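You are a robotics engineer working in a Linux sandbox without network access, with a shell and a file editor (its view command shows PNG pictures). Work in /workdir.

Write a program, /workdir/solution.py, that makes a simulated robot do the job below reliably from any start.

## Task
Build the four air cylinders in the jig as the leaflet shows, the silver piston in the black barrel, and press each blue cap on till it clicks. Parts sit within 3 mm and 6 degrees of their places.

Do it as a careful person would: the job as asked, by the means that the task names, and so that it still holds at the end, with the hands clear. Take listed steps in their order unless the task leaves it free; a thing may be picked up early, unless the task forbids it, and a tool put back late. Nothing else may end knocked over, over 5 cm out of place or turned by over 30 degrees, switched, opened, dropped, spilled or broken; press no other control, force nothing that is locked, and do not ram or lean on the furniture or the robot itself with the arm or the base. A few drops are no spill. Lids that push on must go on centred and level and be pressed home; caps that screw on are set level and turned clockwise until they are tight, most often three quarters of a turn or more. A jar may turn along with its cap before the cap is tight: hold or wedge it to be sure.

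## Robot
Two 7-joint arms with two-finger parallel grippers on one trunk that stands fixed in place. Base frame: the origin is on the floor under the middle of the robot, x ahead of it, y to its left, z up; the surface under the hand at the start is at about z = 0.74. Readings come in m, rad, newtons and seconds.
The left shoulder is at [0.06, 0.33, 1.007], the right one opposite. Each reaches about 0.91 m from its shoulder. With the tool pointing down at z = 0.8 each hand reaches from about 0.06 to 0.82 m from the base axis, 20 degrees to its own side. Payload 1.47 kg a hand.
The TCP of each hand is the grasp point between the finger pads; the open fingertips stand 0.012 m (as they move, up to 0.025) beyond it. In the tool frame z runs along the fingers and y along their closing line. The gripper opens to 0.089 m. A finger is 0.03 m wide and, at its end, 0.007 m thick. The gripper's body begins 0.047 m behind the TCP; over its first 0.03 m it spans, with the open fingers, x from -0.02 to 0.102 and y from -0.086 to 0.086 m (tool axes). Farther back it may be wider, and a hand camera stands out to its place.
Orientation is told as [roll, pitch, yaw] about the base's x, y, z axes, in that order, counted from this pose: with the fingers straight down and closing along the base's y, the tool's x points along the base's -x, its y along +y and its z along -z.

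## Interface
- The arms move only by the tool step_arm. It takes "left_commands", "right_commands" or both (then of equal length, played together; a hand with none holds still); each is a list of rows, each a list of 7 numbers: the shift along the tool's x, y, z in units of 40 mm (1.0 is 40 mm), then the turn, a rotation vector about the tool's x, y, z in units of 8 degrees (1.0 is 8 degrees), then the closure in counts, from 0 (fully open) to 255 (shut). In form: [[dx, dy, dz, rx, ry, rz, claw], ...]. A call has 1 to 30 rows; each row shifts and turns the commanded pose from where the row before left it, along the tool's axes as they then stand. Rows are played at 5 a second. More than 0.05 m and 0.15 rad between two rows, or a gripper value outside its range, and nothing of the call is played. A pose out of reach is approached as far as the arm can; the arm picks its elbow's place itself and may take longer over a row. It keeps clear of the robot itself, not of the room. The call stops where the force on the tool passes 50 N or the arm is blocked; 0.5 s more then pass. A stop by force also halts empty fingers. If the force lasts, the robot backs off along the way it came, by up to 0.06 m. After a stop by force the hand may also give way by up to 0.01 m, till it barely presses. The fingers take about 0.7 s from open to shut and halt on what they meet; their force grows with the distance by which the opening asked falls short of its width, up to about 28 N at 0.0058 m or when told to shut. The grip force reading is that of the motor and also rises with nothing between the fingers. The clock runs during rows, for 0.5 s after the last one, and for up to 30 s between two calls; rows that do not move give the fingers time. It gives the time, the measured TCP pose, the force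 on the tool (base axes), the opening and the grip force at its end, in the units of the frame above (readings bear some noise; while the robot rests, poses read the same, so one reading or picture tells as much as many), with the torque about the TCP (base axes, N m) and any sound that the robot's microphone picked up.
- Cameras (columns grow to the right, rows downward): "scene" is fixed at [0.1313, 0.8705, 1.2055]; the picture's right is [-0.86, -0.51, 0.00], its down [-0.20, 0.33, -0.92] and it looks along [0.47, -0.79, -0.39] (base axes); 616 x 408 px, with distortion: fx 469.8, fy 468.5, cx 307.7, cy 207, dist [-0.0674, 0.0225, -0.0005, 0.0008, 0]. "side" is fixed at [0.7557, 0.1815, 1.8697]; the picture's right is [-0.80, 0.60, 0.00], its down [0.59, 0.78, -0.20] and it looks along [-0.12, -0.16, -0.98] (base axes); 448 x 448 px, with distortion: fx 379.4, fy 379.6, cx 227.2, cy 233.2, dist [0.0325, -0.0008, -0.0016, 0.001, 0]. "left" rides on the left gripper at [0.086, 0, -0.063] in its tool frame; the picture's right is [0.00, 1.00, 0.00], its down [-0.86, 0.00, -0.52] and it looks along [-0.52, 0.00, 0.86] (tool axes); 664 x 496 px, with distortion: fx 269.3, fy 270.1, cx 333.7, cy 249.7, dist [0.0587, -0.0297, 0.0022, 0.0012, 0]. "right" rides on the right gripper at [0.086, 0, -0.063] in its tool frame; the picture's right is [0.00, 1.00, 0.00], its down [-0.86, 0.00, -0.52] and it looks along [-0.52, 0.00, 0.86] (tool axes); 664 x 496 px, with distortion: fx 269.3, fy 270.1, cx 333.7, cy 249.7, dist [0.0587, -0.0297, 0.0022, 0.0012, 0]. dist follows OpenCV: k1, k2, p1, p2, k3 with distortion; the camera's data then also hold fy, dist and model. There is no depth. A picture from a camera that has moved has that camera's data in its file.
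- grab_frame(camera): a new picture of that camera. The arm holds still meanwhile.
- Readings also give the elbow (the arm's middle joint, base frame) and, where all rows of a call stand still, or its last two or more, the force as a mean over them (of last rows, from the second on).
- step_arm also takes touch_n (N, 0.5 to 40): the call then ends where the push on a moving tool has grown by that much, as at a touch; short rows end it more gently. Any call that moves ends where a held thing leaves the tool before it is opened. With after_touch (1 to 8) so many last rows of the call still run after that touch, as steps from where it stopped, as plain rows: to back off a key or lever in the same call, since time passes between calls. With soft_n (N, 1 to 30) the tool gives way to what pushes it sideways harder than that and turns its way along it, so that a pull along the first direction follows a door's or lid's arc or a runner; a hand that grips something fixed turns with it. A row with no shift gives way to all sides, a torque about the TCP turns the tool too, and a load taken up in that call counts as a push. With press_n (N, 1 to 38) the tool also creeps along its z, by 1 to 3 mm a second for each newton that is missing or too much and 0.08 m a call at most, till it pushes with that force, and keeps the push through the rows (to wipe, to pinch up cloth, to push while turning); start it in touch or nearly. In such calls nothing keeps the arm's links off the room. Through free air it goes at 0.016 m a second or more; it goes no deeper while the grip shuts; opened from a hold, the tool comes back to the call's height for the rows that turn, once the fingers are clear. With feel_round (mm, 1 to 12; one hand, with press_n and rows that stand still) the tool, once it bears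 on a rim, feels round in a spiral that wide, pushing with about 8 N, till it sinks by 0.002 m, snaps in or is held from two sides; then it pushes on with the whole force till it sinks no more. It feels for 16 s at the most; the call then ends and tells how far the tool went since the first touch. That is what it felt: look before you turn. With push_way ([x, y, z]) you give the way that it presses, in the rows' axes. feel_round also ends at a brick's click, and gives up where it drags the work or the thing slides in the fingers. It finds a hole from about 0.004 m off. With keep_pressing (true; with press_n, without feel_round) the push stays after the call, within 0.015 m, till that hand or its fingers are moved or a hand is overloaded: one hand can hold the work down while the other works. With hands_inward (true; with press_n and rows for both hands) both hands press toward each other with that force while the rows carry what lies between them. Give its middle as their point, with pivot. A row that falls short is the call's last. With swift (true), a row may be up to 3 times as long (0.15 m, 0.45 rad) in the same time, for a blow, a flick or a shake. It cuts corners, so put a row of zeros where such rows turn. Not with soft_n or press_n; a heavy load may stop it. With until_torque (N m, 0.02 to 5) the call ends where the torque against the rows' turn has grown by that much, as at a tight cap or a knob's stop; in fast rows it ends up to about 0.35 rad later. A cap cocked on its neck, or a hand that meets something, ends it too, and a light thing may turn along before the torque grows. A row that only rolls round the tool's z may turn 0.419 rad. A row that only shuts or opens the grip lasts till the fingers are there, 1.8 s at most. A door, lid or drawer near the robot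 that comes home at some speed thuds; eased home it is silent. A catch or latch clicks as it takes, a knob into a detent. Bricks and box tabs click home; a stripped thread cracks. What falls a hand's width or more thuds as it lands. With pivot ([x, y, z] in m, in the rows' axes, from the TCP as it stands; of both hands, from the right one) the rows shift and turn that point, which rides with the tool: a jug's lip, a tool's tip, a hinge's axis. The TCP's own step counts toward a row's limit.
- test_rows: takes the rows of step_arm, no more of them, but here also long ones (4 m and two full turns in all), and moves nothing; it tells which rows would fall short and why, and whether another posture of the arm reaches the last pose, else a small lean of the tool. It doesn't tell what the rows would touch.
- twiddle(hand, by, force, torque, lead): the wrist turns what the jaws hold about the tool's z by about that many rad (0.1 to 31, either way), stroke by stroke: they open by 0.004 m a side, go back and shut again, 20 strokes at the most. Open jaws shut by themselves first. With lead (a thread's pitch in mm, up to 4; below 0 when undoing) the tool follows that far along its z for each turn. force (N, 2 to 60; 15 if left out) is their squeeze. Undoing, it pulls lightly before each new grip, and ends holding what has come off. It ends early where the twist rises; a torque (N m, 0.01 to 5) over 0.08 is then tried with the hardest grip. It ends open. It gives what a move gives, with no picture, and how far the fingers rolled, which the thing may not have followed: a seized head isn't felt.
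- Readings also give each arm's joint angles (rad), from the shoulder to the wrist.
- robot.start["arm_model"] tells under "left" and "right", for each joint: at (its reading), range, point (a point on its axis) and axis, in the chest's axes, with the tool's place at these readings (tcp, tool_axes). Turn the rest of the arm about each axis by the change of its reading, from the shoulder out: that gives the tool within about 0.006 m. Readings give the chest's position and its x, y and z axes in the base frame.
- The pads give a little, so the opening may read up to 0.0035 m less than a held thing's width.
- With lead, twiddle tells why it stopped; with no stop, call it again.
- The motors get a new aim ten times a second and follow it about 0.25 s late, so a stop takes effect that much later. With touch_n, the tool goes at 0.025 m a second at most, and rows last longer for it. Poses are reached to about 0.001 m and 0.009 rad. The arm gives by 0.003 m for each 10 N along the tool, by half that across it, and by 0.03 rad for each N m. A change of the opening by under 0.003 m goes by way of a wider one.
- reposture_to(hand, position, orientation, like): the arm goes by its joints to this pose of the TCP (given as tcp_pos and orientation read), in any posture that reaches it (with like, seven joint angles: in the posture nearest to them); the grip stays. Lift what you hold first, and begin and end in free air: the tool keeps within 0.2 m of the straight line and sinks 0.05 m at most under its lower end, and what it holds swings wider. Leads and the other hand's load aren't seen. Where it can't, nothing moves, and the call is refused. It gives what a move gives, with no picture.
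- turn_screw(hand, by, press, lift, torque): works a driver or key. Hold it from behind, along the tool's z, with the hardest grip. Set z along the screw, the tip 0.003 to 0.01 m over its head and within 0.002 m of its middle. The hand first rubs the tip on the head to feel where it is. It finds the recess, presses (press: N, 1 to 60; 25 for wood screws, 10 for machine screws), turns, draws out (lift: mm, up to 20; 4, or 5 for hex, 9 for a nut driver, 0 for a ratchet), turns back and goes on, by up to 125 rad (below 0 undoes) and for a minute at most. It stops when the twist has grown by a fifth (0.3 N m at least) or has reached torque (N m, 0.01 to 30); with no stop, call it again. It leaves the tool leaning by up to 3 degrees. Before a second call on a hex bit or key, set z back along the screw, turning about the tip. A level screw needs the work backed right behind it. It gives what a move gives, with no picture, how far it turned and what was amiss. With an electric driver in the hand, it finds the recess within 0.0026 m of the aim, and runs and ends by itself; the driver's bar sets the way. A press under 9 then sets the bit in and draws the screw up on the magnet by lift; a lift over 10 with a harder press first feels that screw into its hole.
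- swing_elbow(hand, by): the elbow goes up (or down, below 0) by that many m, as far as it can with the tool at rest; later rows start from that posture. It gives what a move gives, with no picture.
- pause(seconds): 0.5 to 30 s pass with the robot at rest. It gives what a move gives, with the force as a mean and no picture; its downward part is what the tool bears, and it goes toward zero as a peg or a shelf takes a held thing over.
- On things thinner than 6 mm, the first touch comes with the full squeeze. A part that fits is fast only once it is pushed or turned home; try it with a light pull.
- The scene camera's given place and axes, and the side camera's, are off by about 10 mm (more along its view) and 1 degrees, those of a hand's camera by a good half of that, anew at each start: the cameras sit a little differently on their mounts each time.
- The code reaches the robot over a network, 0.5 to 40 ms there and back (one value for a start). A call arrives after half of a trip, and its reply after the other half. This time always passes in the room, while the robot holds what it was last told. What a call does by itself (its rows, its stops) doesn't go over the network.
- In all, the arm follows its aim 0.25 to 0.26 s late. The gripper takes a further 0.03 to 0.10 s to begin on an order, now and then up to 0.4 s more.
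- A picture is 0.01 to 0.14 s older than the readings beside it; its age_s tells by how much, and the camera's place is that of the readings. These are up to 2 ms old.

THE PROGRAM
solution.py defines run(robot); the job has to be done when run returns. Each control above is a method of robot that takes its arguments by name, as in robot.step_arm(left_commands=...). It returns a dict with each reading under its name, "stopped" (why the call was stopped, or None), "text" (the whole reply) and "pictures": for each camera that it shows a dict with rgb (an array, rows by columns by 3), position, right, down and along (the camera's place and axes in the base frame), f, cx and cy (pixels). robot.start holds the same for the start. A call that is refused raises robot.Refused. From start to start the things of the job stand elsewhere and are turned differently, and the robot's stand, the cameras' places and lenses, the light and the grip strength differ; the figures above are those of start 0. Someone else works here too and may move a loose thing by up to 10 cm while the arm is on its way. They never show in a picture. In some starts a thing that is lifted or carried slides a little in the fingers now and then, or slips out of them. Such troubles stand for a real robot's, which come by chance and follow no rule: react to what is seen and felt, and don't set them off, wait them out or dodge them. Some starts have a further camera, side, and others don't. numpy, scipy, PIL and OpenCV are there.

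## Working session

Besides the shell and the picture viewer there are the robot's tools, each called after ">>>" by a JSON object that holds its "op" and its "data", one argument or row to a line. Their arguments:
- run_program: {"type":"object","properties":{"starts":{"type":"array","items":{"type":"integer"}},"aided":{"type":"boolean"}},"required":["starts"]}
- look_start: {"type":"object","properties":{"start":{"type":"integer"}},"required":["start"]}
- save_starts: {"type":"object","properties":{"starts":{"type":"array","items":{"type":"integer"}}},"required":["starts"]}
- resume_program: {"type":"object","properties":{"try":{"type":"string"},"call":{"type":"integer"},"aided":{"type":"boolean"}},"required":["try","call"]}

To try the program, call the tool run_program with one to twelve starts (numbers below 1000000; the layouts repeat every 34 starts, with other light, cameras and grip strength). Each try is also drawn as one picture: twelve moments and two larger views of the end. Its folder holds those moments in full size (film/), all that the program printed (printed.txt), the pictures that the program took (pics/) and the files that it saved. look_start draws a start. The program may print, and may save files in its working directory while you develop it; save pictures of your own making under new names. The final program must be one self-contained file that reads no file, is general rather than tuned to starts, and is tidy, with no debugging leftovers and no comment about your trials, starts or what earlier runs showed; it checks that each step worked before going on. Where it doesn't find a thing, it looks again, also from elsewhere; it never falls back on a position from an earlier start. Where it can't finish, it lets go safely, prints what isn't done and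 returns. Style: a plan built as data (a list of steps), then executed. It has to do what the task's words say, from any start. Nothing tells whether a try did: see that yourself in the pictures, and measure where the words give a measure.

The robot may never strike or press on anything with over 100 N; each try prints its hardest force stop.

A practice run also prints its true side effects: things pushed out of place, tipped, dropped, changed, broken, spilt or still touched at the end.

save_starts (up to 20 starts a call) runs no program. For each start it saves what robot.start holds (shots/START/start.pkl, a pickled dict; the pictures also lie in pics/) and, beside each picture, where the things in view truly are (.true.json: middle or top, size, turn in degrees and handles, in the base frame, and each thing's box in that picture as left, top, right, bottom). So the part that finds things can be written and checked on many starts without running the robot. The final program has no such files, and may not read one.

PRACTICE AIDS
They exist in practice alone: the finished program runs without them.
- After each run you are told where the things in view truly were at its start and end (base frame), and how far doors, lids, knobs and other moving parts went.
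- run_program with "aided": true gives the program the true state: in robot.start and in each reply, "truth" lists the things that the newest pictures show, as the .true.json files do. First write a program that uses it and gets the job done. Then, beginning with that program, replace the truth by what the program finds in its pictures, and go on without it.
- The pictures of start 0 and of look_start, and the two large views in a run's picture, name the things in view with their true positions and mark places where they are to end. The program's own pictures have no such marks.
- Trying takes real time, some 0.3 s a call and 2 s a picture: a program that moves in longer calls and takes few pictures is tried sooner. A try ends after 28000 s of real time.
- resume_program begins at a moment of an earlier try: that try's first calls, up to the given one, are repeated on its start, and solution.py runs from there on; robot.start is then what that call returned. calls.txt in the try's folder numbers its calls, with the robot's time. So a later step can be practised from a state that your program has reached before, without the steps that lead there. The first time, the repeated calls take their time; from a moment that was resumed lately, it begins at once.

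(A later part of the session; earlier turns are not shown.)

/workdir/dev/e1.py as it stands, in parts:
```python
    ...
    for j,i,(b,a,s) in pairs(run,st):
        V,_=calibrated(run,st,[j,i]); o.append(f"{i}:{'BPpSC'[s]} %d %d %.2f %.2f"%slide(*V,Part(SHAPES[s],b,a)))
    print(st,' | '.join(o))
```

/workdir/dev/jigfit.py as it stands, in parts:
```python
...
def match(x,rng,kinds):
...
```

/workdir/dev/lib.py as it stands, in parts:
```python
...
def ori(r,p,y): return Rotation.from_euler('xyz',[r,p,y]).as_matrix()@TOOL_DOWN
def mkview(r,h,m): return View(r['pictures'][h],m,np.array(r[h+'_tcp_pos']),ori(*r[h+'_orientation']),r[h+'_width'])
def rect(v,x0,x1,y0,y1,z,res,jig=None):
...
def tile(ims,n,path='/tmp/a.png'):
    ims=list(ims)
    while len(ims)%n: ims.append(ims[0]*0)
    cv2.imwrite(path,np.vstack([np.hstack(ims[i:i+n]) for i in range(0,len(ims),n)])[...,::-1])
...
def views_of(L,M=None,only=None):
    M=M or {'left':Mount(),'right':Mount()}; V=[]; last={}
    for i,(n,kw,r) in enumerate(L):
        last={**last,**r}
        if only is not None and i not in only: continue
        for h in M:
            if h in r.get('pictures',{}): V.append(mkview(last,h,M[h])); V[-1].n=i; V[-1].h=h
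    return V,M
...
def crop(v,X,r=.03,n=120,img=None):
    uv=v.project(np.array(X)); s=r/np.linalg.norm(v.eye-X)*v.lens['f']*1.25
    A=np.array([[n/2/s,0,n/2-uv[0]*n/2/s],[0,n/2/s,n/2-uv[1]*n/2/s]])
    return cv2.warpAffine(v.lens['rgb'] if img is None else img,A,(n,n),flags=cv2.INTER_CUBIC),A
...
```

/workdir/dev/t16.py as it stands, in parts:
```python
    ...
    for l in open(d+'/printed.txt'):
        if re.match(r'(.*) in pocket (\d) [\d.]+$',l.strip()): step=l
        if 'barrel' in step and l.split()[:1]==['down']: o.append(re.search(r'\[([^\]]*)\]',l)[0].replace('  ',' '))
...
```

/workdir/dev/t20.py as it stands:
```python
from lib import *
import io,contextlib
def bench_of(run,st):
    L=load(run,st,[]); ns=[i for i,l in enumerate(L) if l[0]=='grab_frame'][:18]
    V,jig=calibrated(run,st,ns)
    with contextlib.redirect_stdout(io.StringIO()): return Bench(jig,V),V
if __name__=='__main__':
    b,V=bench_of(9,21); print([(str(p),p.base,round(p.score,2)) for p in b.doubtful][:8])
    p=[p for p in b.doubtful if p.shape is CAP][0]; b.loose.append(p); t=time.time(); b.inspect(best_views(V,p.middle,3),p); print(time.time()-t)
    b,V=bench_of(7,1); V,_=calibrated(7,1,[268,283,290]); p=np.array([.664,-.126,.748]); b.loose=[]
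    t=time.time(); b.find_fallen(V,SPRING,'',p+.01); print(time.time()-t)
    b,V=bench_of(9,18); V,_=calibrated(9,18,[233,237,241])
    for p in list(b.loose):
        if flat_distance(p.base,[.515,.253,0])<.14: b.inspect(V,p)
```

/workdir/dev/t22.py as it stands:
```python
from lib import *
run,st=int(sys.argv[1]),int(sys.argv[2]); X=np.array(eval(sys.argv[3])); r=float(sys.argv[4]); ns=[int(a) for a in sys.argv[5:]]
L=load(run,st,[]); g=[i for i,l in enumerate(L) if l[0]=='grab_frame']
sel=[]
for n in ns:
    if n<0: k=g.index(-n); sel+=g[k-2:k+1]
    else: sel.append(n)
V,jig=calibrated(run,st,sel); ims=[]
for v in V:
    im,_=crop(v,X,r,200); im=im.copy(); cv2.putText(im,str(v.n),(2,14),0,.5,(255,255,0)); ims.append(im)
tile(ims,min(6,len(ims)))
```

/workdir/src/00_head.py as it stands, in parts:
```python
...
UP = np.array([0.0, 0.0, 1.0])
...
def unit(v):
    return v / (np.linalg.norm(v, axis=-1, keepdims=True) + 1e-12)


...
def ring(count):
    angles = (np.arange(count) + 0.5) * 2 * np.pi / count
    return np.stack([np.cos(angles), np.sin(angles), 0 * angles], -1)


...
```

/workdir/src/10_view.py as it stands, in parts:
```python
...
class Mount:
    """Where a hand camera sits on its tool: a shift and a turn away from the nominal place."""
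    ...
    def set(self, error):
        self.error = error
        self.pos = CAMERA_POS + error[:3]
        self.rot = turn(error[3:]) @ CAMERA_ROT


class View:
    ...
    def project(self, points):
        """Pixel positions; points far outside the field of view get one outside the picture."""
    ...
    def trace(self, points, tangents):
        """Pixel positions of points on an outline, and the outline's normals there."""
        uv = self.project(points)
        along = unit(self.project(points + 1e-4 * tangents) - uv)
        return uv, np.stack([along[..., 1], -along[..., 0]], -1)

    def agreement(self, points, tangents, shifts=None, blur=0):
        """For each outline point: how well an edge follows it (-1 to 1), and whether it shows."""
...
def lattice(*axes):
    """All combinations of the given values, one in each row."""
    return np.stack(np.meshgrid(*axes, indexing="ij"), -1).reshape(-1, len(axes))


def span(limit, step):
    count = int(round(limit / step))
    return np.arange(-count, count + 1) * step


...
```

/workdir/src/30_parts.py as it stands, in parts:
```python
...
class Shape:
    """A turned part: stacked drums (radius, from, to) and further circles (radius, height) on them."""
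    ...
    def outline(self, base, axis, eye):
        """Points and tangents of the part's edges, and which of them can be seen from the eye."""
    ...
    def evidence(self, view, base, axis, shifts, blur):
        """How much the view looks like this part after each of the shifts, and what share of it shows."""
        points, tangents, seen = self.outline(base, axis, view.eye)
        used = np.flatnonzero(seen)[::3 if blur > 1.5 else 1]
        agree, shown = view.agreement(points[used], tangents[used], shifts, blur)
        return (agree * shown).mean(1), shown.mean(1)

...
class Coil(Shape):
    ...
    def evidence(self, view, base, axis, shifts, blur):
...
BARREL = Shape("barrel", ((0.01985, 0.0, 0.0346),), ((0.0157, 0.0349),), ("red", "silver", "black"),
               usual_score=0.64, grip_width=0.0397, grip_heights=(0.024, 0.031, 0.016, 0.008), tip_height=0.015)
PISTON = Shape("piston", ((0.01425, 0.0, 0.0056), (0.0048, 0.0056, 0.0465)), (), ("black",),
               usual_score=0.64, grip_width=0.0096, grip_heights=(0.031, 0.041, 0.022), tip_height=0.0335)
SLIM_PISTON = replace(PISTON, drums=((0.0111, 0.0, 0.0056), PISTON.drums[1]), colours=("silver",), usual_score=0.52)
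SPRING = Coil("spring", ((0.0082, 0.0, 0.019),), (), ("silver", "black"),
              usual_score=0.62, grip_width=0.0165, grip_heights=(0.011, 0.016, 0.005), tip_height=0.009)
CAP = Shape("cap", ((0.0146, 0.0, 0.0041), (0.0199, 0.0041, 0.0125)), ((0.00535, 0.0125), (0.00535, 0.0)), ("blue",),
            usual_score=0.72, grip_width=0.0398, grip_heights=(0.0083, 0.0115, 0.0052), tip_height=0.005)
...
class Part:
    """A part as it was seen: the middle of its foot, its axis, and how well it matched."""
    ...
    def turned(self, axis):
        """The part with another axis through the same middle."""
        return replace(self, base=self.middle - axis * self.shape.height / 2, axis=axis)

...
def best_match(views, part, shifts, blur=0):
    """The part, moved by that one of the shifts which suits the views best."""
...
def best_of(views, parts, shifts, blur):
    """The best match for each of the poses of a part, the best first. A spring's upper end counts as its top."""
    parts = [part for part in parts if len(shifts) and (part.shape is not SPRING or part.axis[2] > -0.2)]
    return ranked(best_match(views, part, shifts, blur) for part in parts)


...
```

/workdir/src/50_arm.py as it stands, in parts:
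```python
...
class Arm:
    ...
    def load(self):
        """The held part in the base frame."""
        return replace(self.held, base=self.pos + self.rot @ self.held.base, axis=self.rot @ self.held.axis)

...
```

View /tmp/a.png

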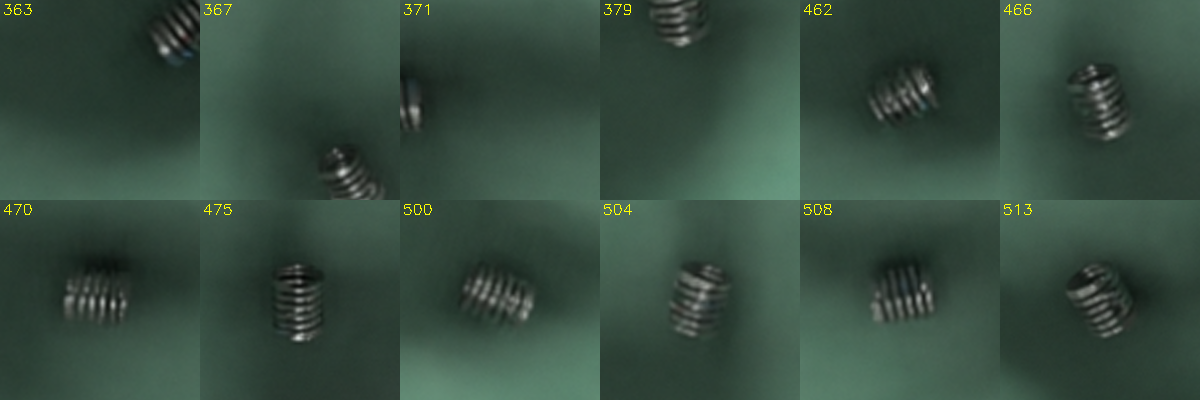

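```bash
cd /workdir; for s in 31 0 26 ; do echo == $s; sed -n '/cap in pocket 1 [0-9]/,$p' runs/010_start$s/debug.txt | sed -n '/INJECT/,/press.* 30 /p' | grep -vE '^doubt|gripped|in hand'  | cut -c1-150 | head -32; done
```

```text
== 31
INJECT topple [0.458 0.02  0.74 ] 771
blue cap in pocket 2: dropped
  at 771 [0.4582 0.0202 0.8445] 0.0002 
  looked around 785 [0.479 0.023 0.834]
found blue cap [0.5534 0.0262 0.74  ] 0.73 [0.74 1.42 1.82]
  inspect blue cap 0.74 1.03 [0.5555 0.0251 0.7505] [-0.37  0.    0.93]
  inspect blue cap 0.74 0.83 [0.5548 0.0255 0.7512] [ 0.3  -0.03 -0.95]
  inspect blue cap 0.74 0.6 [0.5553 0.0246 0.755 ] [-0.88  0.14  0.45]
  inspect blue cap 0.74 1.04 [0.5557 0.0249 0.7504] [-0.39  0.02  0.92]
  inspect blue cap 0.74 1.03 [0.5557 0.0251 0.7504] [-0.4   0.04  0.92]
  inspect blue cap 0.74 1.03 [0.5555 0.0251 0.7504] [-0.37  0.    0.93]
 hover 790 right blue cap blue [0.53 1.36 1.9 ] 1.05 [-0.3  0.   0. ] tilt -0.03 cost 3.6
  set down 800 [-0.  -0.  -2.4] [0. 0. 1.]
  looked around 814 [ 0.418 -0.     0.746]
found blue cap [ 0.418  -0.0002  0.74  ] 0.83 [0.48 1.11 1.52]
  inspect blue cap 0.83 1.03 [ 0.418  -0.0009  0.742 ] [-0.03  0.    1.  ]
  inspect blue cap 0.83 0.84 [ 0.418  -0.0009  0.7448] [ 0.07  0.   -1.  ]
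  inspect blue cap 0.83 0.3 [ 0.4248 -0.0071  0.762 ] [-0.85  0.45 -0.26]
 hover 820 left blue cap blue [0.42 1.06 1.51] 1.02 [ 0.  -2.3  0. ] tilt 0.0 cost 0.4
  down 829 7 [ 0.3 -0.2  4.1] [ 0.6 -0.2 -0.4] 
  down 830 14 [-0.4 -1.   3.9] [0.  0.4 0.1] 
  seated 834 0.92 blue [ 1.  1. 31.]
  press 838 8 [ 1.3 -0.9  5.1] [0.1 0.  0.2] 
  press 839 18 [ 1.2 -0.4  4.9] [-0.7  0.5  0.6] 
  press 840 30 [ 1.9 -1.   4.7] [-5.6  4.2 25.4] 
== 0
INJECT topple [0.408 0.035 0.74 ] 500
blue cap in pocket 1: dropped
  at 500 [0.4082 0.0355 0.8441] 0.0 
  looked around 514 [0.419 0.018 0.835]
  fallen [(0.26, [0.469, -0.067, 0.76], [-0.94, -0.26, -0.23]), (0.21, [0.438, -0.072, 0.756], [0.75, 0.66, 0.07])]
  fallen [(0.4, [0.445, -0.058, 0.765], [0.06, 0.38, 0.92]), (0.26, [0.469, -0.067, 0.76], [-0.94, -0.26, -0.23]), (0.21, [0.438, -0.072, 0.756], [0.7
 hover 519 left blue cap blue [0.53 1.28 1.73] 1.08 [0. 0. 0.] tilt 0.0 cost 0.5
  down 528 7 [0.3 0.3 0.3] [-1.  -0.1 -0.3] snap
  seated 532 0.97 blue [ 0.6  0.  31. ]
blue cap in pocket 2 1185.8
 hover 535 left blue cap blue [0.37 1.02 1.48] 0.78 [ 1.3 -2.7  0. ] tilt 0.0 cost 0.5
  touched 537 [-0.1  0.1 11.2]
blue cap in pocket 2: the hand met something over the blue cap
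  at 537 [ 0.4727 -0.0844  0.7803] 0.0554 
  looked around 550 [ 0.472 -0.082  0.746]
found blue cap [ 0.4793 -0.0896  0.74  ] 0.86 [0.6  1.37 1.86]
  inspect blue cap 0.86 0.87 [ 0.4797 -0.0899  0.7459] [-0.03  0.07  1.  ]
  inspect blue cap 0.86 0.79 [ 0.4566 -0.0637  0.7512] [ 0.2  -0.16 -0.97]
  inspect blue cap 0.86 0.42 [ 0.4575 -0.0651  0.755 ] [-0.57  0.68  0.46]
  inspect blue cap 0.86 0.87 [ 0.4797 -0.0899  0.746 ] [-0.03  0.07  1.  ]
  inspect blue cap 0.86 0.87 [ 0.4793 -0.0896  0.746 ] [0.01 0.03 1.  ]
  inspect blue cap 0.86 0.87 [ 0.4793 -0.0898  0.746 ] [-0.03  0.08  1.  ]
  fallen [(0.98, [0.458, -0.064, 0.75], [-0.26, 0.21, 0.94]), (0.97, [0.458, -0.064, 0.75], [-0.26, 0.21, 0.94]), (0.79, [0.456, -0.063, 0.751], [0.18
 hover 555 right blue cap blue [1.12 1.76 2.26] 0.98 [ 0.  -0.7  0. ] tilt 0.16 cost 1.9
  set down 563 [ 0.4  0.2 -1.4] [ 0. -0.  1.]
  looked around 577 [0.368 0.015 0.746]
found blue cap [0.3688 0.0166 0.74  ] 0.78 [0.4  0.91 1.24]
  inspect blue cap 0.79 1.01 [0.3688 0.0159 0.742 ] [0. 0. 1.]
  inspect blue cap 0.79 0.8 [0.3688 0.0159 0.7456] [ 0.  0. -1.]
  inspect blue cap 0.79 0.26 [0.3803 0.0124 0.763 ] [-0.99  0.01 -0.17]
 hover 585 left blue cap blue [0.58 1.52 2.05] 1.07 [0.6 0.3 0. ] tilt 0.0 cost 0.6
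  down 594 7 [-0.6  0.1 -0. ] [-1.5  0.7 -1.1] snap
== 26
INJECT jig [-0.052 -0.003  0.   ] 501
blue cap in pocket 4: dropped
  at 501 [ 0.5162 -0.1514  0.8456] 0.0 
  looked around 515 [ 0.516 -0.151  0.822]
found blue cap [ 0.4959 -0.1533  0.74  ] 0.81 [0.47 1.   1.32]
  inspect blue cap 0.81 1.0 [ 0.4959 -0.1536  0.7427] [0. 0. 1.]
  inspect blue cap 0.81 0.87 [ 0.4959 -0.1533  0.7455] [ 0.03  0.03 -1.  ]
  inspect blue cap 0.81 0.26 [ 0.4956 -0.1547  0.756 ] [ 0.88 -0.48  0.  ]
  inspect blue cap 0.81 1.0 [ 0.4959 -0.1536  0.7428] [0. 0. 1.]
  inspect blue cap 0.81 1.0 [ 0.4959 -0.1536  0.7428] [0.02 0.01 1.  ]
  inspect blue cap 0.81 0.87 [ 0.4959 -0.1533  0.7456] [ 0.03  0.03 -1.  ]
 hover 523 left blue cap blue [0.44 1.25 1.7 ] 0.97 [-1.7 -0.3  0. ] tilt 0.0 cost 2.0
  down 534 7 [ 0.6 -0.8  3.9] [-0.1 -0.3  0.2] 
  down 535 14 [ 0.9 -1.1  3.7] [-2.   1.9 10.5] 
  seated 539 0.93 blue [ 1.9  1.  31. ]
  press 543 8 [ 0.2 -0.   4.7] [-0.2 -0.5  0.7] 
  press 544 18 [-0.5 -0.3  5. ] [-0.6  0.6  1.2] 
  press 545 30 [ 4.  -2.4  4.5] [-1.3  3.4 23.3] 
```

```bash
cd /workdir/dev; python3 t22.py 10 31 "[.418,-.001,.745]" .03 -814 820; cp /tmp/a.png /tmp/b.png; python3 t22.py 10 0 "[.3688,.016,.745]" .03 -577 585; cp /tmp/a.png /tmp/c.png;  python3 t22.py 10 26 "[.496,-.153,.745]" .03 -515 523; python3 -c "
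import cv2,numpy as np
cv2.imwrite('/tmp/a.png',np.vstack([cv2.imread('/tmp/%s.png'%k) for k in 'bca']))"; sed -n '/down 594/,$p' ../runs/010_start0/debug.txt | grep -vE '^doubt|gripped|in hand'  | cut -c1-150 | head -32
```

```text
  down 594 7 [-0.6  0.1 -0. ] [-1.5  0.7 -1.1] snap
  seated 598 0.95 blue [ 0.3 -0.6 31. ]
blue cap in pocket 3 1351.5
 hover 604 right blue cap blue [0.55 1.24 1.7 ] 1.04 [-0.7  0.7  0. ] tilt 0.0 cost 0.4
  down 613 7 [0.2 1.1 4. ] [0.5 0.6 0. ] 
  down 614 14 [1.  1.5 3.8] [-3.6 -2.6 11.9] 
  seated 618 0.93 blue [ 0.7 -0.3 31. ]
  press 622 8 [0.6 0.8 5.1] [-0.9 -0.1  0.7] 
  press 623 18 [0.7 0.6 5.1] [-0.7 -0.9  1.8] 
  press 624 30 [4.4 2.5 4.5] [-4.  -2.9 27.1] 
blue cap in pocket 4 1395.4
 hover 632 left blue cap blue [0.43 1.13 1.53] 1.04 [-0.7  0.   0. ] tilt -0.38 cost 2.8
  set down 642 [-0.3  0.8 -0.1] [ 0. -0.  1.]
blue cap in pocket 4: the hand fell short
  at 646 [0.3621 0.0142 0.8268] 0.089 
  looked around 658 [0.368 0.016 0.746]
found blue cap [0.3677 0.0159 0.74  ] 1.05 [0.39 0.91 1.26]
  inspect blue cap 1.05 1.05 [0.3677 0.0159 0.7462] [0. 0. 1.]
  inspect blue cap 1.05 0.59 [0.3677 0.0159 0.7487] [ 0.  0. -1.]
  inspect blue cap 1.05 0.27 [0.3656 0.015  0.7564] [ 0.99 -0.01  0.13]
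 hover 666 left blue cap blue [0.43 1.03 1.39] 1.07 [0.3 0.6 0. ] tilt 0.0 cost 0.4
  down 675 7 [ 0.2 -0.8 -0.1] [-0.5  0.9  0.4] snap
  seated 679 0.95 blue [ 0.7 -1.  31. ]
Not done: blue cap in pocket 3, as no click was heard
```

View /tmp/a.png

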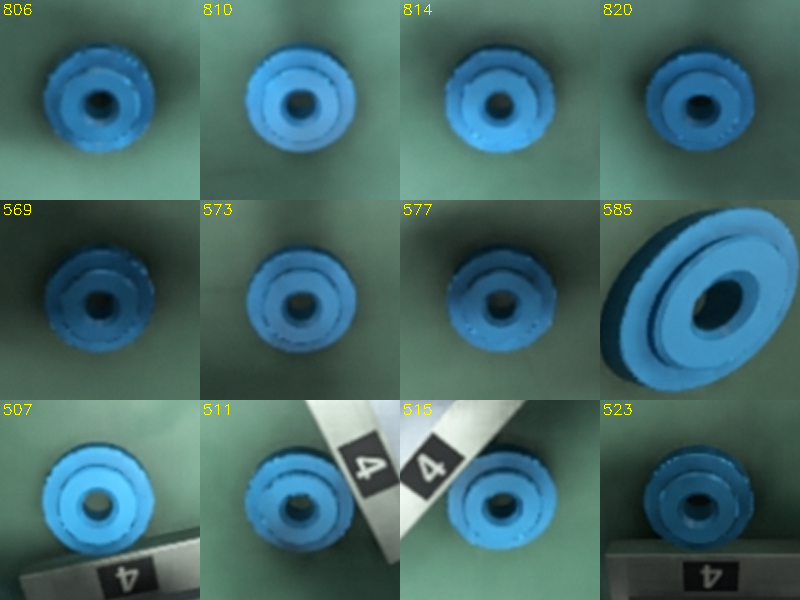

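```bash
cd /workdir; for s in 3 26 ; do echo == $s; sed -n '/INJECT/,/piston in pocket 1 [0-9]/p' runs/010_start$s/debug.txt | sed '/piston in pocket 1 [0-9]/q' | grep -vE '^doubt|gripped|in hand'  | cut -c1-130 | head -42; grep 'Not done' runs/010_start$s/debug.txt | head -2; done
```

```text
== 3
INJECT jig [-0.055  0.001  0.   ] 98
black barrel in pocket 3: dropped
  at 98 [ 0.5628 -0.0313  0.8547] 0.0002 
  looked around 112 [ 0.563 -0.031  0.833]
found silver barrel [ 0.4737 -0.0421  0.74  ] 0.75 [0.52 0.51 0.47]
  inspect silver barrel 0.75 1.18 [ 0.473  -0.0421  0.7566] [-0.03  0.   -1.  ]
  inspect silver barrel 0.75 0.84 [ 0.473  -0.0421  0.7555] [ 0.04 -0.04  1.  ]
  inspect silver barrel 0.75 0.42 [ 0.4743 -0.0428  0.7564] [ 0.95  0.32 -0.03]
  fallen [(0.41, [0.439, 0.046, 0.758], [0.8, 0.59, 0.0]), (0.41, [0.439, 0.046, 0.758], [0.81, 0.58, 0.0]), (0.38, [0.624, -0.158
  fallen [(0.88, [0.653, 0.121, 0.79], [-0.06, 0.68, 0.73]), (0.76, [0.706, 0.107, 0.784], [-0.03, 0.53, 0.85]), (0.68, [0.671, -0
 hover 115 left black barrel silver [1.09 1.43 1.2 ] -0.01 [ 6.5 -7.5  0. ] tilt -0.0 cost 3.1
black barrel in pocket 3: the black barrel is not where it was seen
  at 115 [0.6522 0.1301 0.8407] 0.0885 
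  looked around 127 [0.653 0.121 0.79 ]
  fallen [(0.55, [0.723, 0.212, 0.765], [-0.01, -1.0, -0.03]), (0.53, [0.678, 0.015, 0.76], [-0.97, 0.02, 0.24]), (0.53, [0.678, 0
  fallen [(0.73, [0.541, -0.03, 0.746], [0.83, -0.01, -0.55]), (0.63, [0.649, -0.018, 0.812], [-0.91, 0.0, -0.41]), (0.63, [0.789,
 hover 135 right black barrel black [0.31 0.41 0.33] 0.34 [6.  4.6 0. ] tilt -0.03 cost 11.6
black barrel in pocket 3: the black barrel is not where it was seen
  at 135 [ 0.5335 -0.0295  0.8414] 0.0887 
  looked around 147 [ 0.541 -0.03   0.746]
  fallen [(0.41, [0.581, 0.106, 0.76], [1.0, 0.03, 0.0]), (0.38, [0.586, 0.003, 0.759], [-0.97, 0.01, 0.23]), (0.38, [0.586, 0.105
  fallen [(0.74, [0.619, 0.107, 0.79], [0.0, 0.57, 0.82]), (0.71, [0.651, -0.177, 0.774], [-0.15, -0.77, 0.62]), (0.68, [0.617, 0.
 hover 155 left black barrel red [0.78 0.38 0.38] 0.35 [ 3.4 -3.7  0. ] tilt 0.11 cost 2.7
black barrel in pocket 3: the black barrel is not where it was seen
  at 155 [0.6185 0.1162 0.8423] 0.0885 
  looked around 167 [0.619 0.107 0.79 ]
  fallen [(0.55, [0.68, 0.211, 0.762], [-0.0, -0.99, -0.13]), (0.54, [0.676, 0.212, 0.758], [-0.01, -0.99, -0.14]), (0.54, [0.676,
  fallen [(0.76, [0.638, -0.021, 0.813], [-0.85, 0.0, -0.52]), (0.66, [0.751, 0.217, 0.747], [-0.03, -0.87, -0.5]), (0.65, [0.75, 
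 hover 172 left black barrel silver [1.21 1.61 1.31] 0.14 [-5.1  5.   0. ] tilt -0.75 cost 7.2
black barrel in pocket 3: the black barrel is not where it was seen
  at 172 [ 0.6267 -0.0214  0.8581] 0.0885 
  seated 176 0.26 silver [-0.1 -1.6  0. ]
  seated 178 0.35 black [ 1. -1.  0.]
  looked around 190 [ 0.638 -0.021  0.813]
  fallen [(0.4, [0.489, -0.008, 0.76], [-0.38, -0.92, 0.0]), (0.4, [0.678, 0.112, 0.755], [-0.98, -0.12, 0.16]), (0.39, [0.641, -0
  fallen [(0.55, [0.633, -0.173, 0.775], [-0.06, -0.7, 0.71]), (0.53, [0.622, -0.029, 0.764], [-0.51, -0.32, -0.8]), (0.51, [0.681
  looked around 202 [0.638 0.    0.74 ]
  fallen [(0.46, [0.64, -0.099, 0.764], [1.0, 0.01, -0.03]), (0.44, [0.64, -0.019, 0.765], [1.0, -0.01, -0.03]), (0.43, [0.64, -0.
  fallen [(0.55, [0.622, -0.028, 0.763], [-0.43, -0.48, -0.76]), (0.52, [0.623, -0.029, 0.76], [-0.67, -0.37, -0.64]), (0.51, [0.6
  looked around 214 [0.458 0.    0.74 ]
  fallen [(0.36, [0.582, 0.002, 0.763], [-0.98, 0.01, -0.2]), (0.36, [0.505, -0.061, 0.756], [-0.89, 0.45, -0.03]), (0.35, [0.506,
  fallen [(0.92, [0.563, 0.139, 0.783], [-0.0, 0.7, 0.71]), (0.88, [0.585, -0.146, 0.771], [0.04, 0.73, -0.69]), (0.76, [0.552, 0.
Not done: black barrel in pocket 3, as too many tries failed
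Not done: silver piston in pocket 3, as the step before it is not done
== 26
INJECT jig [-0.009  0.002  0.   ] 359
black piston in pocket 1: dropped
  at 359 [0.5597 0.0515 0.8736] 0.0002 
  seated 363 1.07 silver [0. 0. 5.]
black piston in pocket 2 947.2
 hover 366 left black piston black [0.27 0.42 0.34] 0.96 [-0.3 -0.3  0. ] tilt 0.0 cost 0.6
  down 375 7 [0.2 0.  0. ] [-1.   0.7  1.1] 
  seated 379 1.16 silver [ 1.  -0.7  5. ]
silver piston in pocket 3 972.4
black piston in pocket 4 972.4
 hover 385 right black piston black [0.25 0.3  0.29] 0.85 [ 0.4 -0.3  0. ] tilt 0.0 cost 0.7
  down 394 7 [ 0.6  0.2 -0.3] [0.7 0.4 1.2] 
  seated 398 1.04 black [1.6 0.3 5. ]
spring in pocket 1 1003.2
 hover 402 left silver spring black [0.3  0.34 0.29] 1.14 [ 0.  -0.7  0. ] tilt 0.0 cost 0.4
  down 411 7 [-0.1 -0.1 -0.4] [-1.2  0.  -1. ] 
  seated 415 1.03 black [0. 0. 5.]
spring in pocket 2 1030.2
 hover 418 left silver spring black [0.34 0.36 0.34] 1.07 [0.  0.3 0. ] tilt 0.0 cost 0.4
  down 427 7 [-0.1  0.1 -0.3] [-0.3  0.4 -0.2] 
  seated 431 1.08 black [ 1.  -0.7  5. ]
spring in pocket 3 1054.4
spring in pocket 4 1054.4
 hover 435 right silver spring silver [0.93 0.99 0.96] 0.66 [ 0.  -0.3  0. ] tilt 0.0 cost 3.4
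  down 444 7 [-0.3  0.4 -0.4] [-0.3 -1.1 -0.2] 
  seated 448 1.05 black [1.6 0.3 5. ]
blue cap in pocket 1 1082.8
 hover 454 left blue cap blue [0.6  1.47 1.97] 1.0 [0.  0.3 0. ] tilt 0.0 cost 0.6
  down 465 7 [ 0.4 -0.1  0. ] [-0.1 -0.9 -1.2] snap
  seated 469 0.95 blue [ 0.7 -0.7 31. ]
blue cap in pocket 2 1117.5
 hover 472 left blue cap blue [0.45 1.01 1.35] 1.07 [-0.3  0.   0. ] tilt 0.0 cost 0.4
  down 481 7 [ 0.2 -0.3  0.1] [0.  0.4 0.3] snap
  seated 485 0.93 blue [ 0.7 -0.6 31. ]
blue cap in pocket 3 1143.1
blue cap in pocket 4 1143.1
 hover 491 right blue cap blue [0.33 0.85 1.16] 1.09 [-0.3 -0.3  0. ] tilt 0.0 cost 0.4
INJECT jig [-0.052 -0.003  0.   ] 501
blue cap in pocket 4: dropped
  at 501 [ 0.5162 -0.1514  0.8456] 0.0 
  looked around 515 [ 0.516 -0.151  0.822]
found blue cap [ 0.4959 -0.1533  0.74  ] 0.81 [0.47 1.   1.32]
Not done: black barrel in pocket 3, as too many tries failed
Not done: silver piston in pocket 3, as the step before it is not done
```

```bash
cd /workdir; sed -n '/black barrel in pocket 3 [0-9]/,/piston in pocket 1 [0-9]/p' runs/010_start26/debug.txt | grep -vE '^doubt|gripped|in hand|fallen'  | cut -c1-120 | head -24; echo; sed -n '/INJECT/,/piston in pocket 1 [0-9]/p' runs/010_start6/debug.txt | grep -vE '^doubt|gripped|in hand'  | cut -c1-120 | head -30; echo;  sed -n '/INJECT/,/piston in pocket 1 [0-9]/p' runs/010_start1/debug.txt | grep -vE '^doubt|gripped|in hand'  | cut -c1-120 | head -14
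```

```text
black barrel in pocket 3 294.0
 hover 134 right black barrel black [0.15 0.16 0.15] 0.92 [0.3 0.3 0. ] tilt 0.25 cost 1.8
  set down 142 [-0.1  0.4 43.4] [0. 0. 1.]
black barrel in pocket 3: the black barrel slipped out
  at 142 [ 0.3675 -0.0132  0.822 ] 0.0 
  looked around 156 [ 0.368 -0.015  0.801]
found silver barrel [0.3876 0.0556 0.74  ] 0.83 [0.49 0.52 0.51]
  inspect silver barrel 0.83 1.17 [0.3876 0.0556 0.757 ] [ 0.  0. -1.]
  inspect silver barrel 0.83 0.84 [0.3876 0.0556 0.757 ] [0. 0. 1.]
  inspect silver barrel 0.83 0.55 [0.388  0.0533 0.7567] [-0.77 -0.64  0.  ]
  inspect silver barrel 0.83 1.17 [0.3876 0.0556 0.7567] [-0.  0. -1.]
  inspect silver barrel 0.83 0.83 [0.3876 0.0556 0.7567] [0. 0. 1.]
  inspect silver barrel 0.83 1.16 [0.3876 0.0554 0.757 ] [-0.   -0.01 -1.  ]
 hover 162 left black barrel silver [1.57 1.68 1.61] 0.48 [ 5.3 -4.7  0. ] tilt -0.65 cost 9.0
black barrel in pocket 3: the black barrel is not where it was seen
  at 162 [0.4695 0.1257 0.8466] 0.0888 
  looked around 174 [0.47  0.134 0.79 ]
 hover 177 left black barrel silver [0.8  1.2  1.16] 0.07 [-5.9  4.8  0. ] tilt -0.58 cost 7.8
black barrel in pocket 3: the black barrel is not where it was seen
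  at 177 [0.5961 0.2882 0.8445] 0.0888 
  looked around 189 [0.592 0.28  0.781]
forgot black piston [0.6424 0.255  0.744 ]
found black piston [0.5674 0.2245 0.744 ] 1.06 [0.18 0.2  0.19]
  inspect black piston 1.06 1.06 [0.5674 0.2245 0.7669] [0. 0. 1.]

INJECT jig [-0.048 -0.003  0.   ] 79
silver barrel in pocket 2: dropped
  at 79 [ 0.5203 -0.0699  0.8558] 0.0 
  looked around 93 [ 0.52  -0.07   0.834]
found silver barrel [ 0.4076 -0.0617  0.74  ] 0.74 [0.97 0.99 0.86]
  inspect silver barrel 0.74 1.01 [ 0.408  -0.0617  0.7566] [ 0.03  0.   -1.  ]
  inspect silver barrel 0.74 0.76 [ 0.408  -0.0617  0.7566] [-0.03  0.    1.  ]
  inspect silver barrel 0.74 0.44 [ 0.4085 -0.0613  0.7567] [ 0.95  0.3  -0.03]
 hover 98 right silver barrel silver [0.57 0.8  0.63] 0.95 [0.7 0.  0. ] tilt -0.65 cost 16.8
  set down 106 [-0.1 -0.4 -0.6] [0.25 0.95 0.2 ]
  looked around 120 [ 0.368 -0.03   0.757]
  fallen [(0.82, [0.369, -0.024, 0.76], [-0.27, -0.96, 0.0]), (0.81, [0.369, -0.024, 0.76], [0.23, 0.97, 0.0]), (0.78, [
  fallen [(0.93, [0.512, -0.177, 0.777], [-0.63, 0.02, -0.78]), (0.86, [0.512, -0.125, 0.803], [-0.73, 0.04, -0.69]), (0
 hover 125 right silver barrel silver [1.64 1.64 1.45] 0.46 [ 4.8 -2.1  0. ] tilt -0.59 cost 12.4
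silver barrel in pocket 2: the silver barrel is not where it was seen
  at 125 [ 0.5086 -0.1733  0.8535] 0.0888 
  looked around 135 [ 0.512 -0.177  0.777]
  fallen [(0.69, [0.374, -0.027, 0.755], [0.27, 0.96, -0.1]), (0.68, [0.375, -0.027, 0.756], [0.28, 0.95, -0.1]), (0.63,
  fallen [(0.89, [0.59, -0.321, 0.771], [-0.11, 0.71, -0.69]), (0.87, [0.55, -0.329, 0.77], [-0.17, 0.67, -0.72]), (0.87
 hover 140 right silver barrel silver [1.31 1.32 1.16] 0.67 [-3.3 -2.   0. ] tilt -0.46 cost 10.7
silver barrel in pocket 2: the fingers missed the silver barrel
  at 144 [ 0.5859 -0.3166  0.7802] 0.0551 
  looked around 154 [ 0.59  -0.321  0.771]
  fallen [(0.6, [0.569, -0.215, 0.759], [0.01, -0.99, -0.17]), (0.57, [0.58, -0.224, 0.758], [0.08, -0.99, -0.14]), (0.5
  fallen [(0.68, [0.642, -0.464, 0.777], [0.08, -0.56, 0.83]), (0.63, [0.655, -0.469, 0.777], [0.09, -0.54, 0.84]), (0.6
 hover 157 right silver barrel silver [1.33 1.33 1.19] 0.08 [-6. -3.  0.] tilt 0.03 cost 0.9
silver barrel in pocket 2: the silver barrel is not where it was seen
  at 157 [ 0.6424 -0.4675  0.8413] 0.0888 
  looked around 169 [ 0.642 -0.464  0.777]
  fallen [(0.52, [0.713, -0.349, 0.761], [-0.99, -0.17, 0.03]), (0.51, [0.716, -0.367, 0.761], [-0.99, -0.17, 0.03]), (0

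INJECT jig [-0.002 -0.001  0.   ] 81
silver barrel in pocket 2: dropped
  at 81 [ 0.5661 -0.118   0.8551] 0.0002 
  seated 85 0.39 silver [0.4 1.3 0. ]
  seated 87 0.32 silver [0.1 0.  0. ]
  looked around 99 [ 0.566 -0.118  0.833]
forgot blue cap [ 0.6682 -0.1573  0.74  ]
found blue cap [ 0.6805 -0.1774  0.74  ] 1.07 [0.76 1.75 2.06]
  inspect blue cap 1.07 1.07 [ 0.6805 -0.1774  0.7466] [0.   0.03 1.  ]
  inspect blue cap 1.07 0.62 [ 0.6802 -0.1767  0.7487] [ 0.23 -0.18 -0.95]
  inspect blue cap 1.07 0.54 [ 0.6819 -0.1791  0.755 ] [-0.6   0.73  0.34]
  inspect blue cap 1.07 1.07 [ 0.6802 -0.1774  0.7467] [0.03 0.03 1.  ]
  inspect blue cap 1.07 1.07 [ 0.6805 -0.1774  0.7467] [-0.04  0.02  1.  ]
  inspect blue cap 1.07 1.07 [ 0.6805 -0.1774  0.7467] [-0.03  0.01  1.  ]
```

```bash
cd /workdir; sed -n '/INJECT/,/piston in pocket 1 [0-9]/p' runs/010_start1/debug.txt | sed '/piston in pocket 1 [0-9]/q' | grep -vE '^doubt|gripped|in hand|inspect'  | cut -c1-105 | sed -n '9,36p'; echo; sed -n '/spring in pocket 1 [0-9]/,/cap in pocket 1 [0-9]/p' runs/010_start7/debug.txt | sed -n '/INJECT/,$p' | grep -vE '^doubt|gripped|in hand|inspect'  | cut -c1-105 | head -24; python3 - <<'E'
import json,glob
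for s in (0,7,12):
    t=json.load(open(glob.glob(f'/workdir/shots/{s}/pics/*scene*.true.json')[0]))
    t=t if isinstance(t,list) else t.get('things',t)
    print([ (x['name'],x.get('middle',x.get('top')),x['size']) for x in t if not any(k in x['name'] for k in ('barrel','cap','piston','spring'))])
E
```

```text
  fallen [(0.56, [0.625, -0.217, 0.764], [-1.0, 0.03, 0.03]), (0.54, [0.625, -0.217, 0.764], [-1.0, 0.0, 
  fallen [(0.72, [0.671, -0.269, 0.779], [0.14, -0.52, 0.84]), (0.71, [0.671, -0.269, 0.779], [0.11, -0.5
 hover 104 right silver barrel silver [0.58 0.86 0.76] 0.05 [ 5.7 -1.   0. ] tilt 0.07 cost 0.8
silver barrel in pocket 2: the silver barrel is not where it was seen
  at 104 [ 0.6718 -0.273   0.8416] 0.0882 
  looked around 114 [ 0.671 -0.269  0.779]
  fallen [(0.58, [0.715, -0.418, 0.766], [1.0, 0.03, 0.03]), (0.56, [0.578, -0.127, 0.763], [-0.26, 0.87,
  fallen [(0.75, [0.581, -0.121, 0.764], [0.83, 0.0, -0.56]), (0.68, [0.714, -0.421, 0.773], [1.0, 0.02, 
 hover 117 right silver barrel silver [2.44 2.59 2.62] 0.53 [-2.   2.7  0. ] tilt -0.53 cost 12.6
silver barrel in pocket 2: the fingers missed the silver barrel
  at 121 [ 0.5725 -0.1183  0.7934] 0.0552 
  seated 125 0.39 silver [0.3 1.  0. ]
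  seated 127 0.34 silver [2.5 0.9 0. ]
  looked around 139 [ 0.581 -0.121  0.764]
  fallen [(0.59, [0.626, -0.259, 0.764], [-1.0, 0.01, 0.1]), (0.57, [0.583, -0.116, 0.758], [0.99, 0.01, 
  fallen [(0.73, [0.682, -0.273, 0.779], [0.02, -0.55, 0.84]), (0.73, [0.682, -0.273, 0.779], [0.05, -0.5
 hover 142 right silver barrel blue [0.76 1.16 1.19] 0.24 [5.7 6.3 0. ] tilt 0.04 cost 1.1
silver barrel in pocket 2: the silver barrel is not where it was seen
  at 142 [ 0.681  -0.2767  0.8413] 0.0886 
  looked around 154 [ 0.682 -0.273  0.779]
  fallen [(0.58, [0.715, -0.425, 0.767], [1.0, -0.01, 0.03]), (0.52, [0.75, -0.421, 0.765], [-1.0, 0.01, 
  fallen [(0.73, [0.715, -0.422, 0.78], [1.0, 0.02, 0.03]), (0.7, [0.715, -0.422, 0.778], [-1.0, -0.02, -
 hover 159 right silver barrel silver [0.88 0.94 0.94] 0.17 [ 5.6 -4.1  0. ] tilt -0.04 cost 5.4
silver barrel in pocket 2: the silver barrel is not where it was seen
  at 159 [ 0.7209 -0.4215  0.8413] 0.0886 
  looked around 171 [ 0.715 -0.422  0.78 ]
  fallen [(0.61, [0.571, -0.333, 0.764], [0.03, -1.0, -0.07]), (0.57, [0.597, -0.275, 0.759], [0.94, -0.0
  fallen [(1.06, [0.788, -0.28, 0.795], [-0.7, -0.04, -0.71]), (0.93, [0.787, -0.284, 0.807], [0.22, -0.9

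INJECT topple [0.408 0.005 0.74 ] 484
spring in pocket 4: dropped
  at 484 [0.4077 0.0048 0.8406] 0.0001 thud
  looked around 498 [ 0.424 -0.008  0.831]
  fallen [(0.5, [0.561, 0.104, 0.746], [-0.17, -0.95, 0.26]), (0.5, [0.561, 0.104, 0.746], [0.17, 0.97, -
  fallen [(0.69, [0.556, 0.052, 0.791], [-0.62, -0.66, 0.43]), (0.69, [0.557, 0.052, 0.791], [-0.62, -0.6
 hover 503 left silver spring silver [0.7  0.5  0.49] 0.51 [1.7 1.4 0. ] tilt 0.0 cost 6.4
spring in pocket 4: the fingers missed the silver spring
  at 507 [0.5455 0.0403 0.8166] 0.0318 
  looked around 517 [0.556 0.052 0.791]
  fallen [(0.53, [0.516, -0.019, 0.745], [-0.36, 0.16, 0.92]), (0.41, [0.5, 0.163, 0.749], [-0.03, -0.27,
  fallen [(0.7, [0.563, -0.066, 0.797], [0.49, 0.53, 0.69]), (0.7, [0.563, -0.066, 0.797], [0.51, 0.52, 0
 hover 525 right silver spring black [0.14 0.17 0.16] 0.45 [ 2.5 -1.8  0. ] tilt 0.06 cost 4.3
spring in pocket 4: the fingers missed the silver spring
  at 529 [ 0.577  -0.0567  0.8243] 0.0247 
  looked around 541 [ 0.563 -0.066  0.797]
  fallen [(0.35, [0.608, 0.07, 0.748], [0.65, 0.74, -0.17]), (0.32, [0.574, -0.199, 0.747], [0.96, -0.23,
  fallen [(0.6, [0.569, 0.042, 0.788], [0.07, -0.74, 0.67]), (0.57, [0.529, 0.042, 0.764], [0.44, -0.32, 
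  looked around 556 [0.501 0.161 0.754]
  fallen [(0.51, [0.567, 0.105, 0.743], [-0.89, 0.06, 0.45]), (0.49, [0.565, 0.105, 0.743], [1.0, 0.01, -
  fallen [(0.69, [0.526, 0.057, 0.763], [0.17, 0.3, 0.94]), (0.67, [0.572, 0.06, 0.79], [-0.71, 0.44, 0.5
 hover 561 left silver spring black [0.4  0.45 0.44] 0.34 [-4.  -1.7  0. ] tilt -0.07 cost 4.8
spring in pocket 4: the silver spring is not where it was seen
  at 561 [0.5138 0.0544 0.8509] 0.0882 
[]
[]
[]
```

View /workdir/start0/pics/000_side.png

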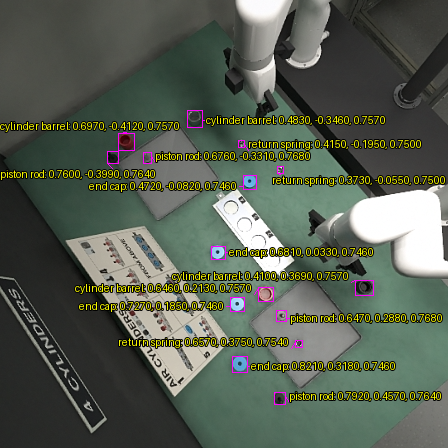

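```bash
cd /workdir/dev; cp -r ../src src_v10; cat > t23.py <<'E'
from lib import *
import re
def events(run,st):
    shape=None; out=[]
    for l in open(f'/workdir/runs/{run:03d}_start{st}/debug.txt'):
        m=re.match(r'(.*) in pocket (\d) [\d.]+$',l.strip())
        if m:
            w=m[1].split(); col=w[0] if len(w)>1 else ''
            shape={'barrel':BARREL,'cap':CAP,'spring':SPRING,'piston':SLIM_PISTON if col=='silver' else PISTON}[w[-1]]
        if 'looked around' in l: n=int(l.split()[2]); place=np.array([float(x) for x in l.split('[')[1].split(']')[0].split()]); out.append(dict(n=n,place=place,shape=shape,col=col,fallen=[],insp=[]))
        if l.startswith('  fallen'): out[-1]['fallen']+=eval(l[9:])
        if l.startswith('  inspect'): out[-1]['insp'].append(l)
    return out
def la_views(L,M,n):
    g=[i for i,l in enumerate(L) if l[0]=='grab_frame']; k=g.index(n); sel=g[k-2:k+1]
    L2=[(a,b,dict(r,pictures={h:dict(p,rgb=cv2.imdecode(p['rgb'],1)) for h,p in r['pictures'].items()}) if i in sel else r) for i,(a,b,r) in enumerate(L[:n+1])]
    return views_of(L2,M,sel)[0]
def mounts(L):
    c=L[0][2]['cal']; M={'left':Mount(),'right':Mount()}; M['left'].set(c[1]); M['right'].set(c[2]); return M
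if __name__=='__main__':
  R=[]
  for st in (2,21,31,3,5,6,7,26,0,1):
    L=load(10,st,[]); M=mounts(L)
    for e in events(10,st):
        if not e['fallen']: continue
        V=la_views(L,M,e['n']); seen=[]
        for s,mid,ax in sorted(e['fallen'],reverse=True):
            if s<.5 or any(np.linalg.norm(np.array(mid)-q)<.008 for q in seen): continue
            seen.append(mid); ax=unit(np.array(ax)); p=Part(e['shape'],np.array(mid)-ax*e['shape'].height/2,ax)
            p=best_match(V,p,lattice(*[span(.0007,.00035)]*3))
            ev=[[float(x[0]) for x in p.shape.evidence(v,p.base,p.axis,np.zeros((1,3)),0)] for v in V]
            a=sorted([x/p.shape.usual_score for x,_ in ev])
            v=V[int(np.argmax([x for x,_ in ev]))]
            R.append((round(a[1],2),s,st,e['n'],p.shape.name,np.round(a,2),mid,crop(v,p.middle,.03,100)[0]))
  R.sort(key=lambda r:-r[0]); print(len(R)); ims=[]
  for r in R[:48]:
    im=r[-1].copy(); cv2.putText(im,f'{r[0]} {r[1]}',(2,12),0,.4,(255,255,0)); cv2.putText(im,f'{r[4][:3]} {r[2]}:{r[3]}',(2,96),0,.4,(255,255,0)); ims.append(im)
  tile(ims,12)
E
time python3 t23.py
```

```text
222
real	0m11.112s
user	0m10.882s
sys	0m0.330s
```

View /tmp/a.png

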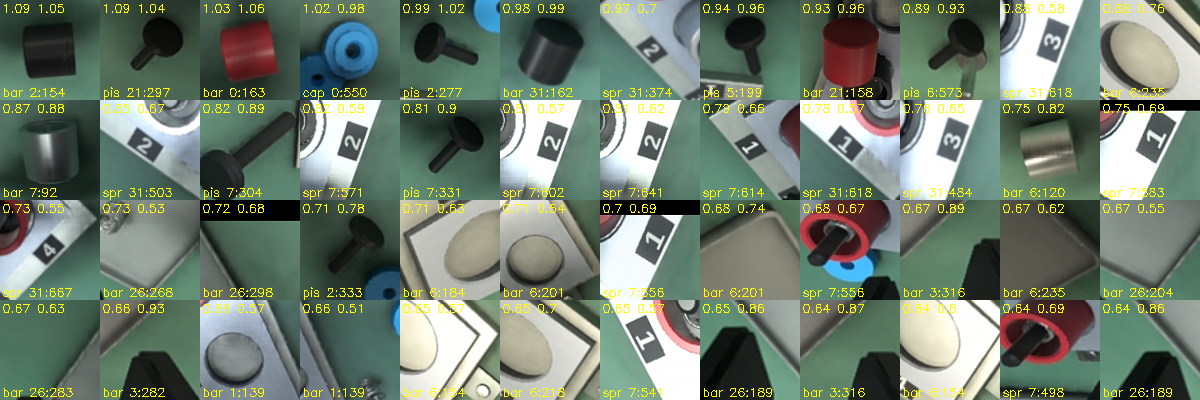

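```bash
cd /workdir/dev; cat > t24.py <<'E'
from t23 import *
def closure(view, part):
    points, tangents, seen = part.shape.outline(part.base, part.axis, view.eye)
    agree, shown = view.agreement(points[seen], tangents[seen])
    _, normal = view.trace(points[seen], tangents[seen])
    out = view.project(points[seen]) - view.project(part.middle)
    normal = normal*np.sign((normal*out).sum(1))[:,None]
    w = np.clip(ring(8)[:, :2] @ normal.T, 0, 1) ** 6 + 1e-6
    return np.sort(w @ (agree * shown) / w.sum(1))[:4].mean() / part.shape.usual_score
R=[]
for st in (2,21,31,3,5,6,7,26,0,1):
    L=load(10,st,[]); M=mounts(L)
    for e in events(10,st):
        if not e['fallen'] or e['shape'] is SPRING: continue
        V=la_views(L,M,e['n']); seen=[]
        for s,mid,ax in sorted(e['fallen'],reverse=True):
            if s<.5 or any(np.linalg.norm(np.array(mid)-q)<.008 for q in seen): continue
            seen.append(mid); ax=unit(np.array(ax)); p=Part(e['shape'],np.array(mid)-ax*e['shape'].height/2,ax)
            p=best_match(V,p,lattice(*[span(.0007,.00035)]*3))
            c=[closure(v,p) for v in V]; a=sorted(c)
            v=V[int(np.argmax(c))]
            R.append((round(a[1],2),s,st,e['n'],p.shape.name,np.round(a,2),mid,crop(v,p.middle,.03,100)[0]))
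R.sort(key=lambda r:-r[0]); print(len(R)); ims=[]
for r in R[:36]:
    im=r[-1].copy(); cv2.putText(im,f'{r[0]} {r[1]}',(2,12),0,.4,(255,255,0)); cv2.putText(im,f'{r[4][:3]} {r[2]}:{r[3]}',(2,96),0,.4,(255,255,0)); ims.append(im)
tile(ims,12)
E
time python3 t24.py
```

```text
181
real	0m7.964s
user	0m7.883s
sys	0m0.212s
```

View /tmp/a.png

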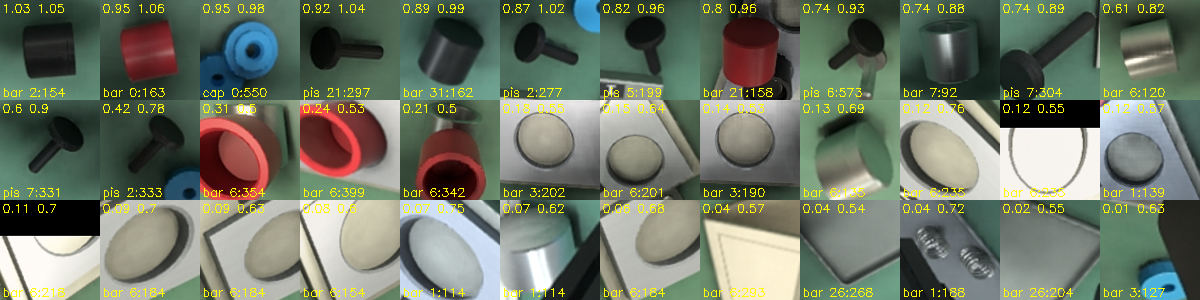

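```bash
cd /workdir/dev; cat > t25.py <<'E'
from t23 import *
from t20 import bench_of
WIRE = Shape("", ((0.0072, 0.001, 0.018),), tuple((0.0072, z) for z in np.linspace(0, .019, 5)[1:-1]))
def wire(V,p): return [float(WIRE.evidence(v,p.base,p.axis,np.zeros((1,3)),1.5)[0][0]) for v in V]
R=[]
for st in (2,21,31,3,5,6,7,26,0,1):
    L=load(10,st,[]); M=mounts(L); k=0
    for e in events(10,st):
        c=[]
        for l in e['insp']:
            if 'spring' in l: c.append([float(x) for x in l.split('[')[1].split(']')[0].split()])
        f=[x for x in e['fallen'] if x[0]>.6] if e['shape'] is SPRING else []
        if not c and not f: continue
        k+=1
        if k>7: break
        V=la_views(L,M,e['n']); seen=[]
        for mid in c+[x[1] for x in f]:
            mid=np.array(mid)
            if any(np.linalg.norm(mid-q)<.012 for q in seen): continue
            seen.append(mid)
            sh=lattice(span(.003,.001),span(.003,.001),span(.002,.002))
            p=Part(SPRING,mid-UP*.0095,UP); up=best_match(V,p,sh); ly=best_of(V,[p.turned(a) for a in ring(24)[:12]],sh,0)[0]
            v=V[int(np.argmin([np.linalg.norm(v.eye-mid) for v in V]))]
            R.append((np.median(wire(V,ly)),np.median(wire(V,up)),ly.score,up.score,st,e['n'],crop(v,mid,.018,100)[0]))
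R.sort(key=lambda r:-(r[0]-r[1])); print(len(R)); ims=[]
for r in R[:60]:
    im=r[-1].copy(); cv2.putText(im,'%.2f %.2f'%r[:2],(2,12),0,.4,(255,255,0)); cv2.putText(im,'%.2f %.2f'%r[2:4],(2,96),0,.4,(255,255,0)); ims.append(im)
tile(ims,12)
E
time python3 t25.py
```

```text
43
real	0m7.623s
user	0m7.545s
sys	0m0.210s
```

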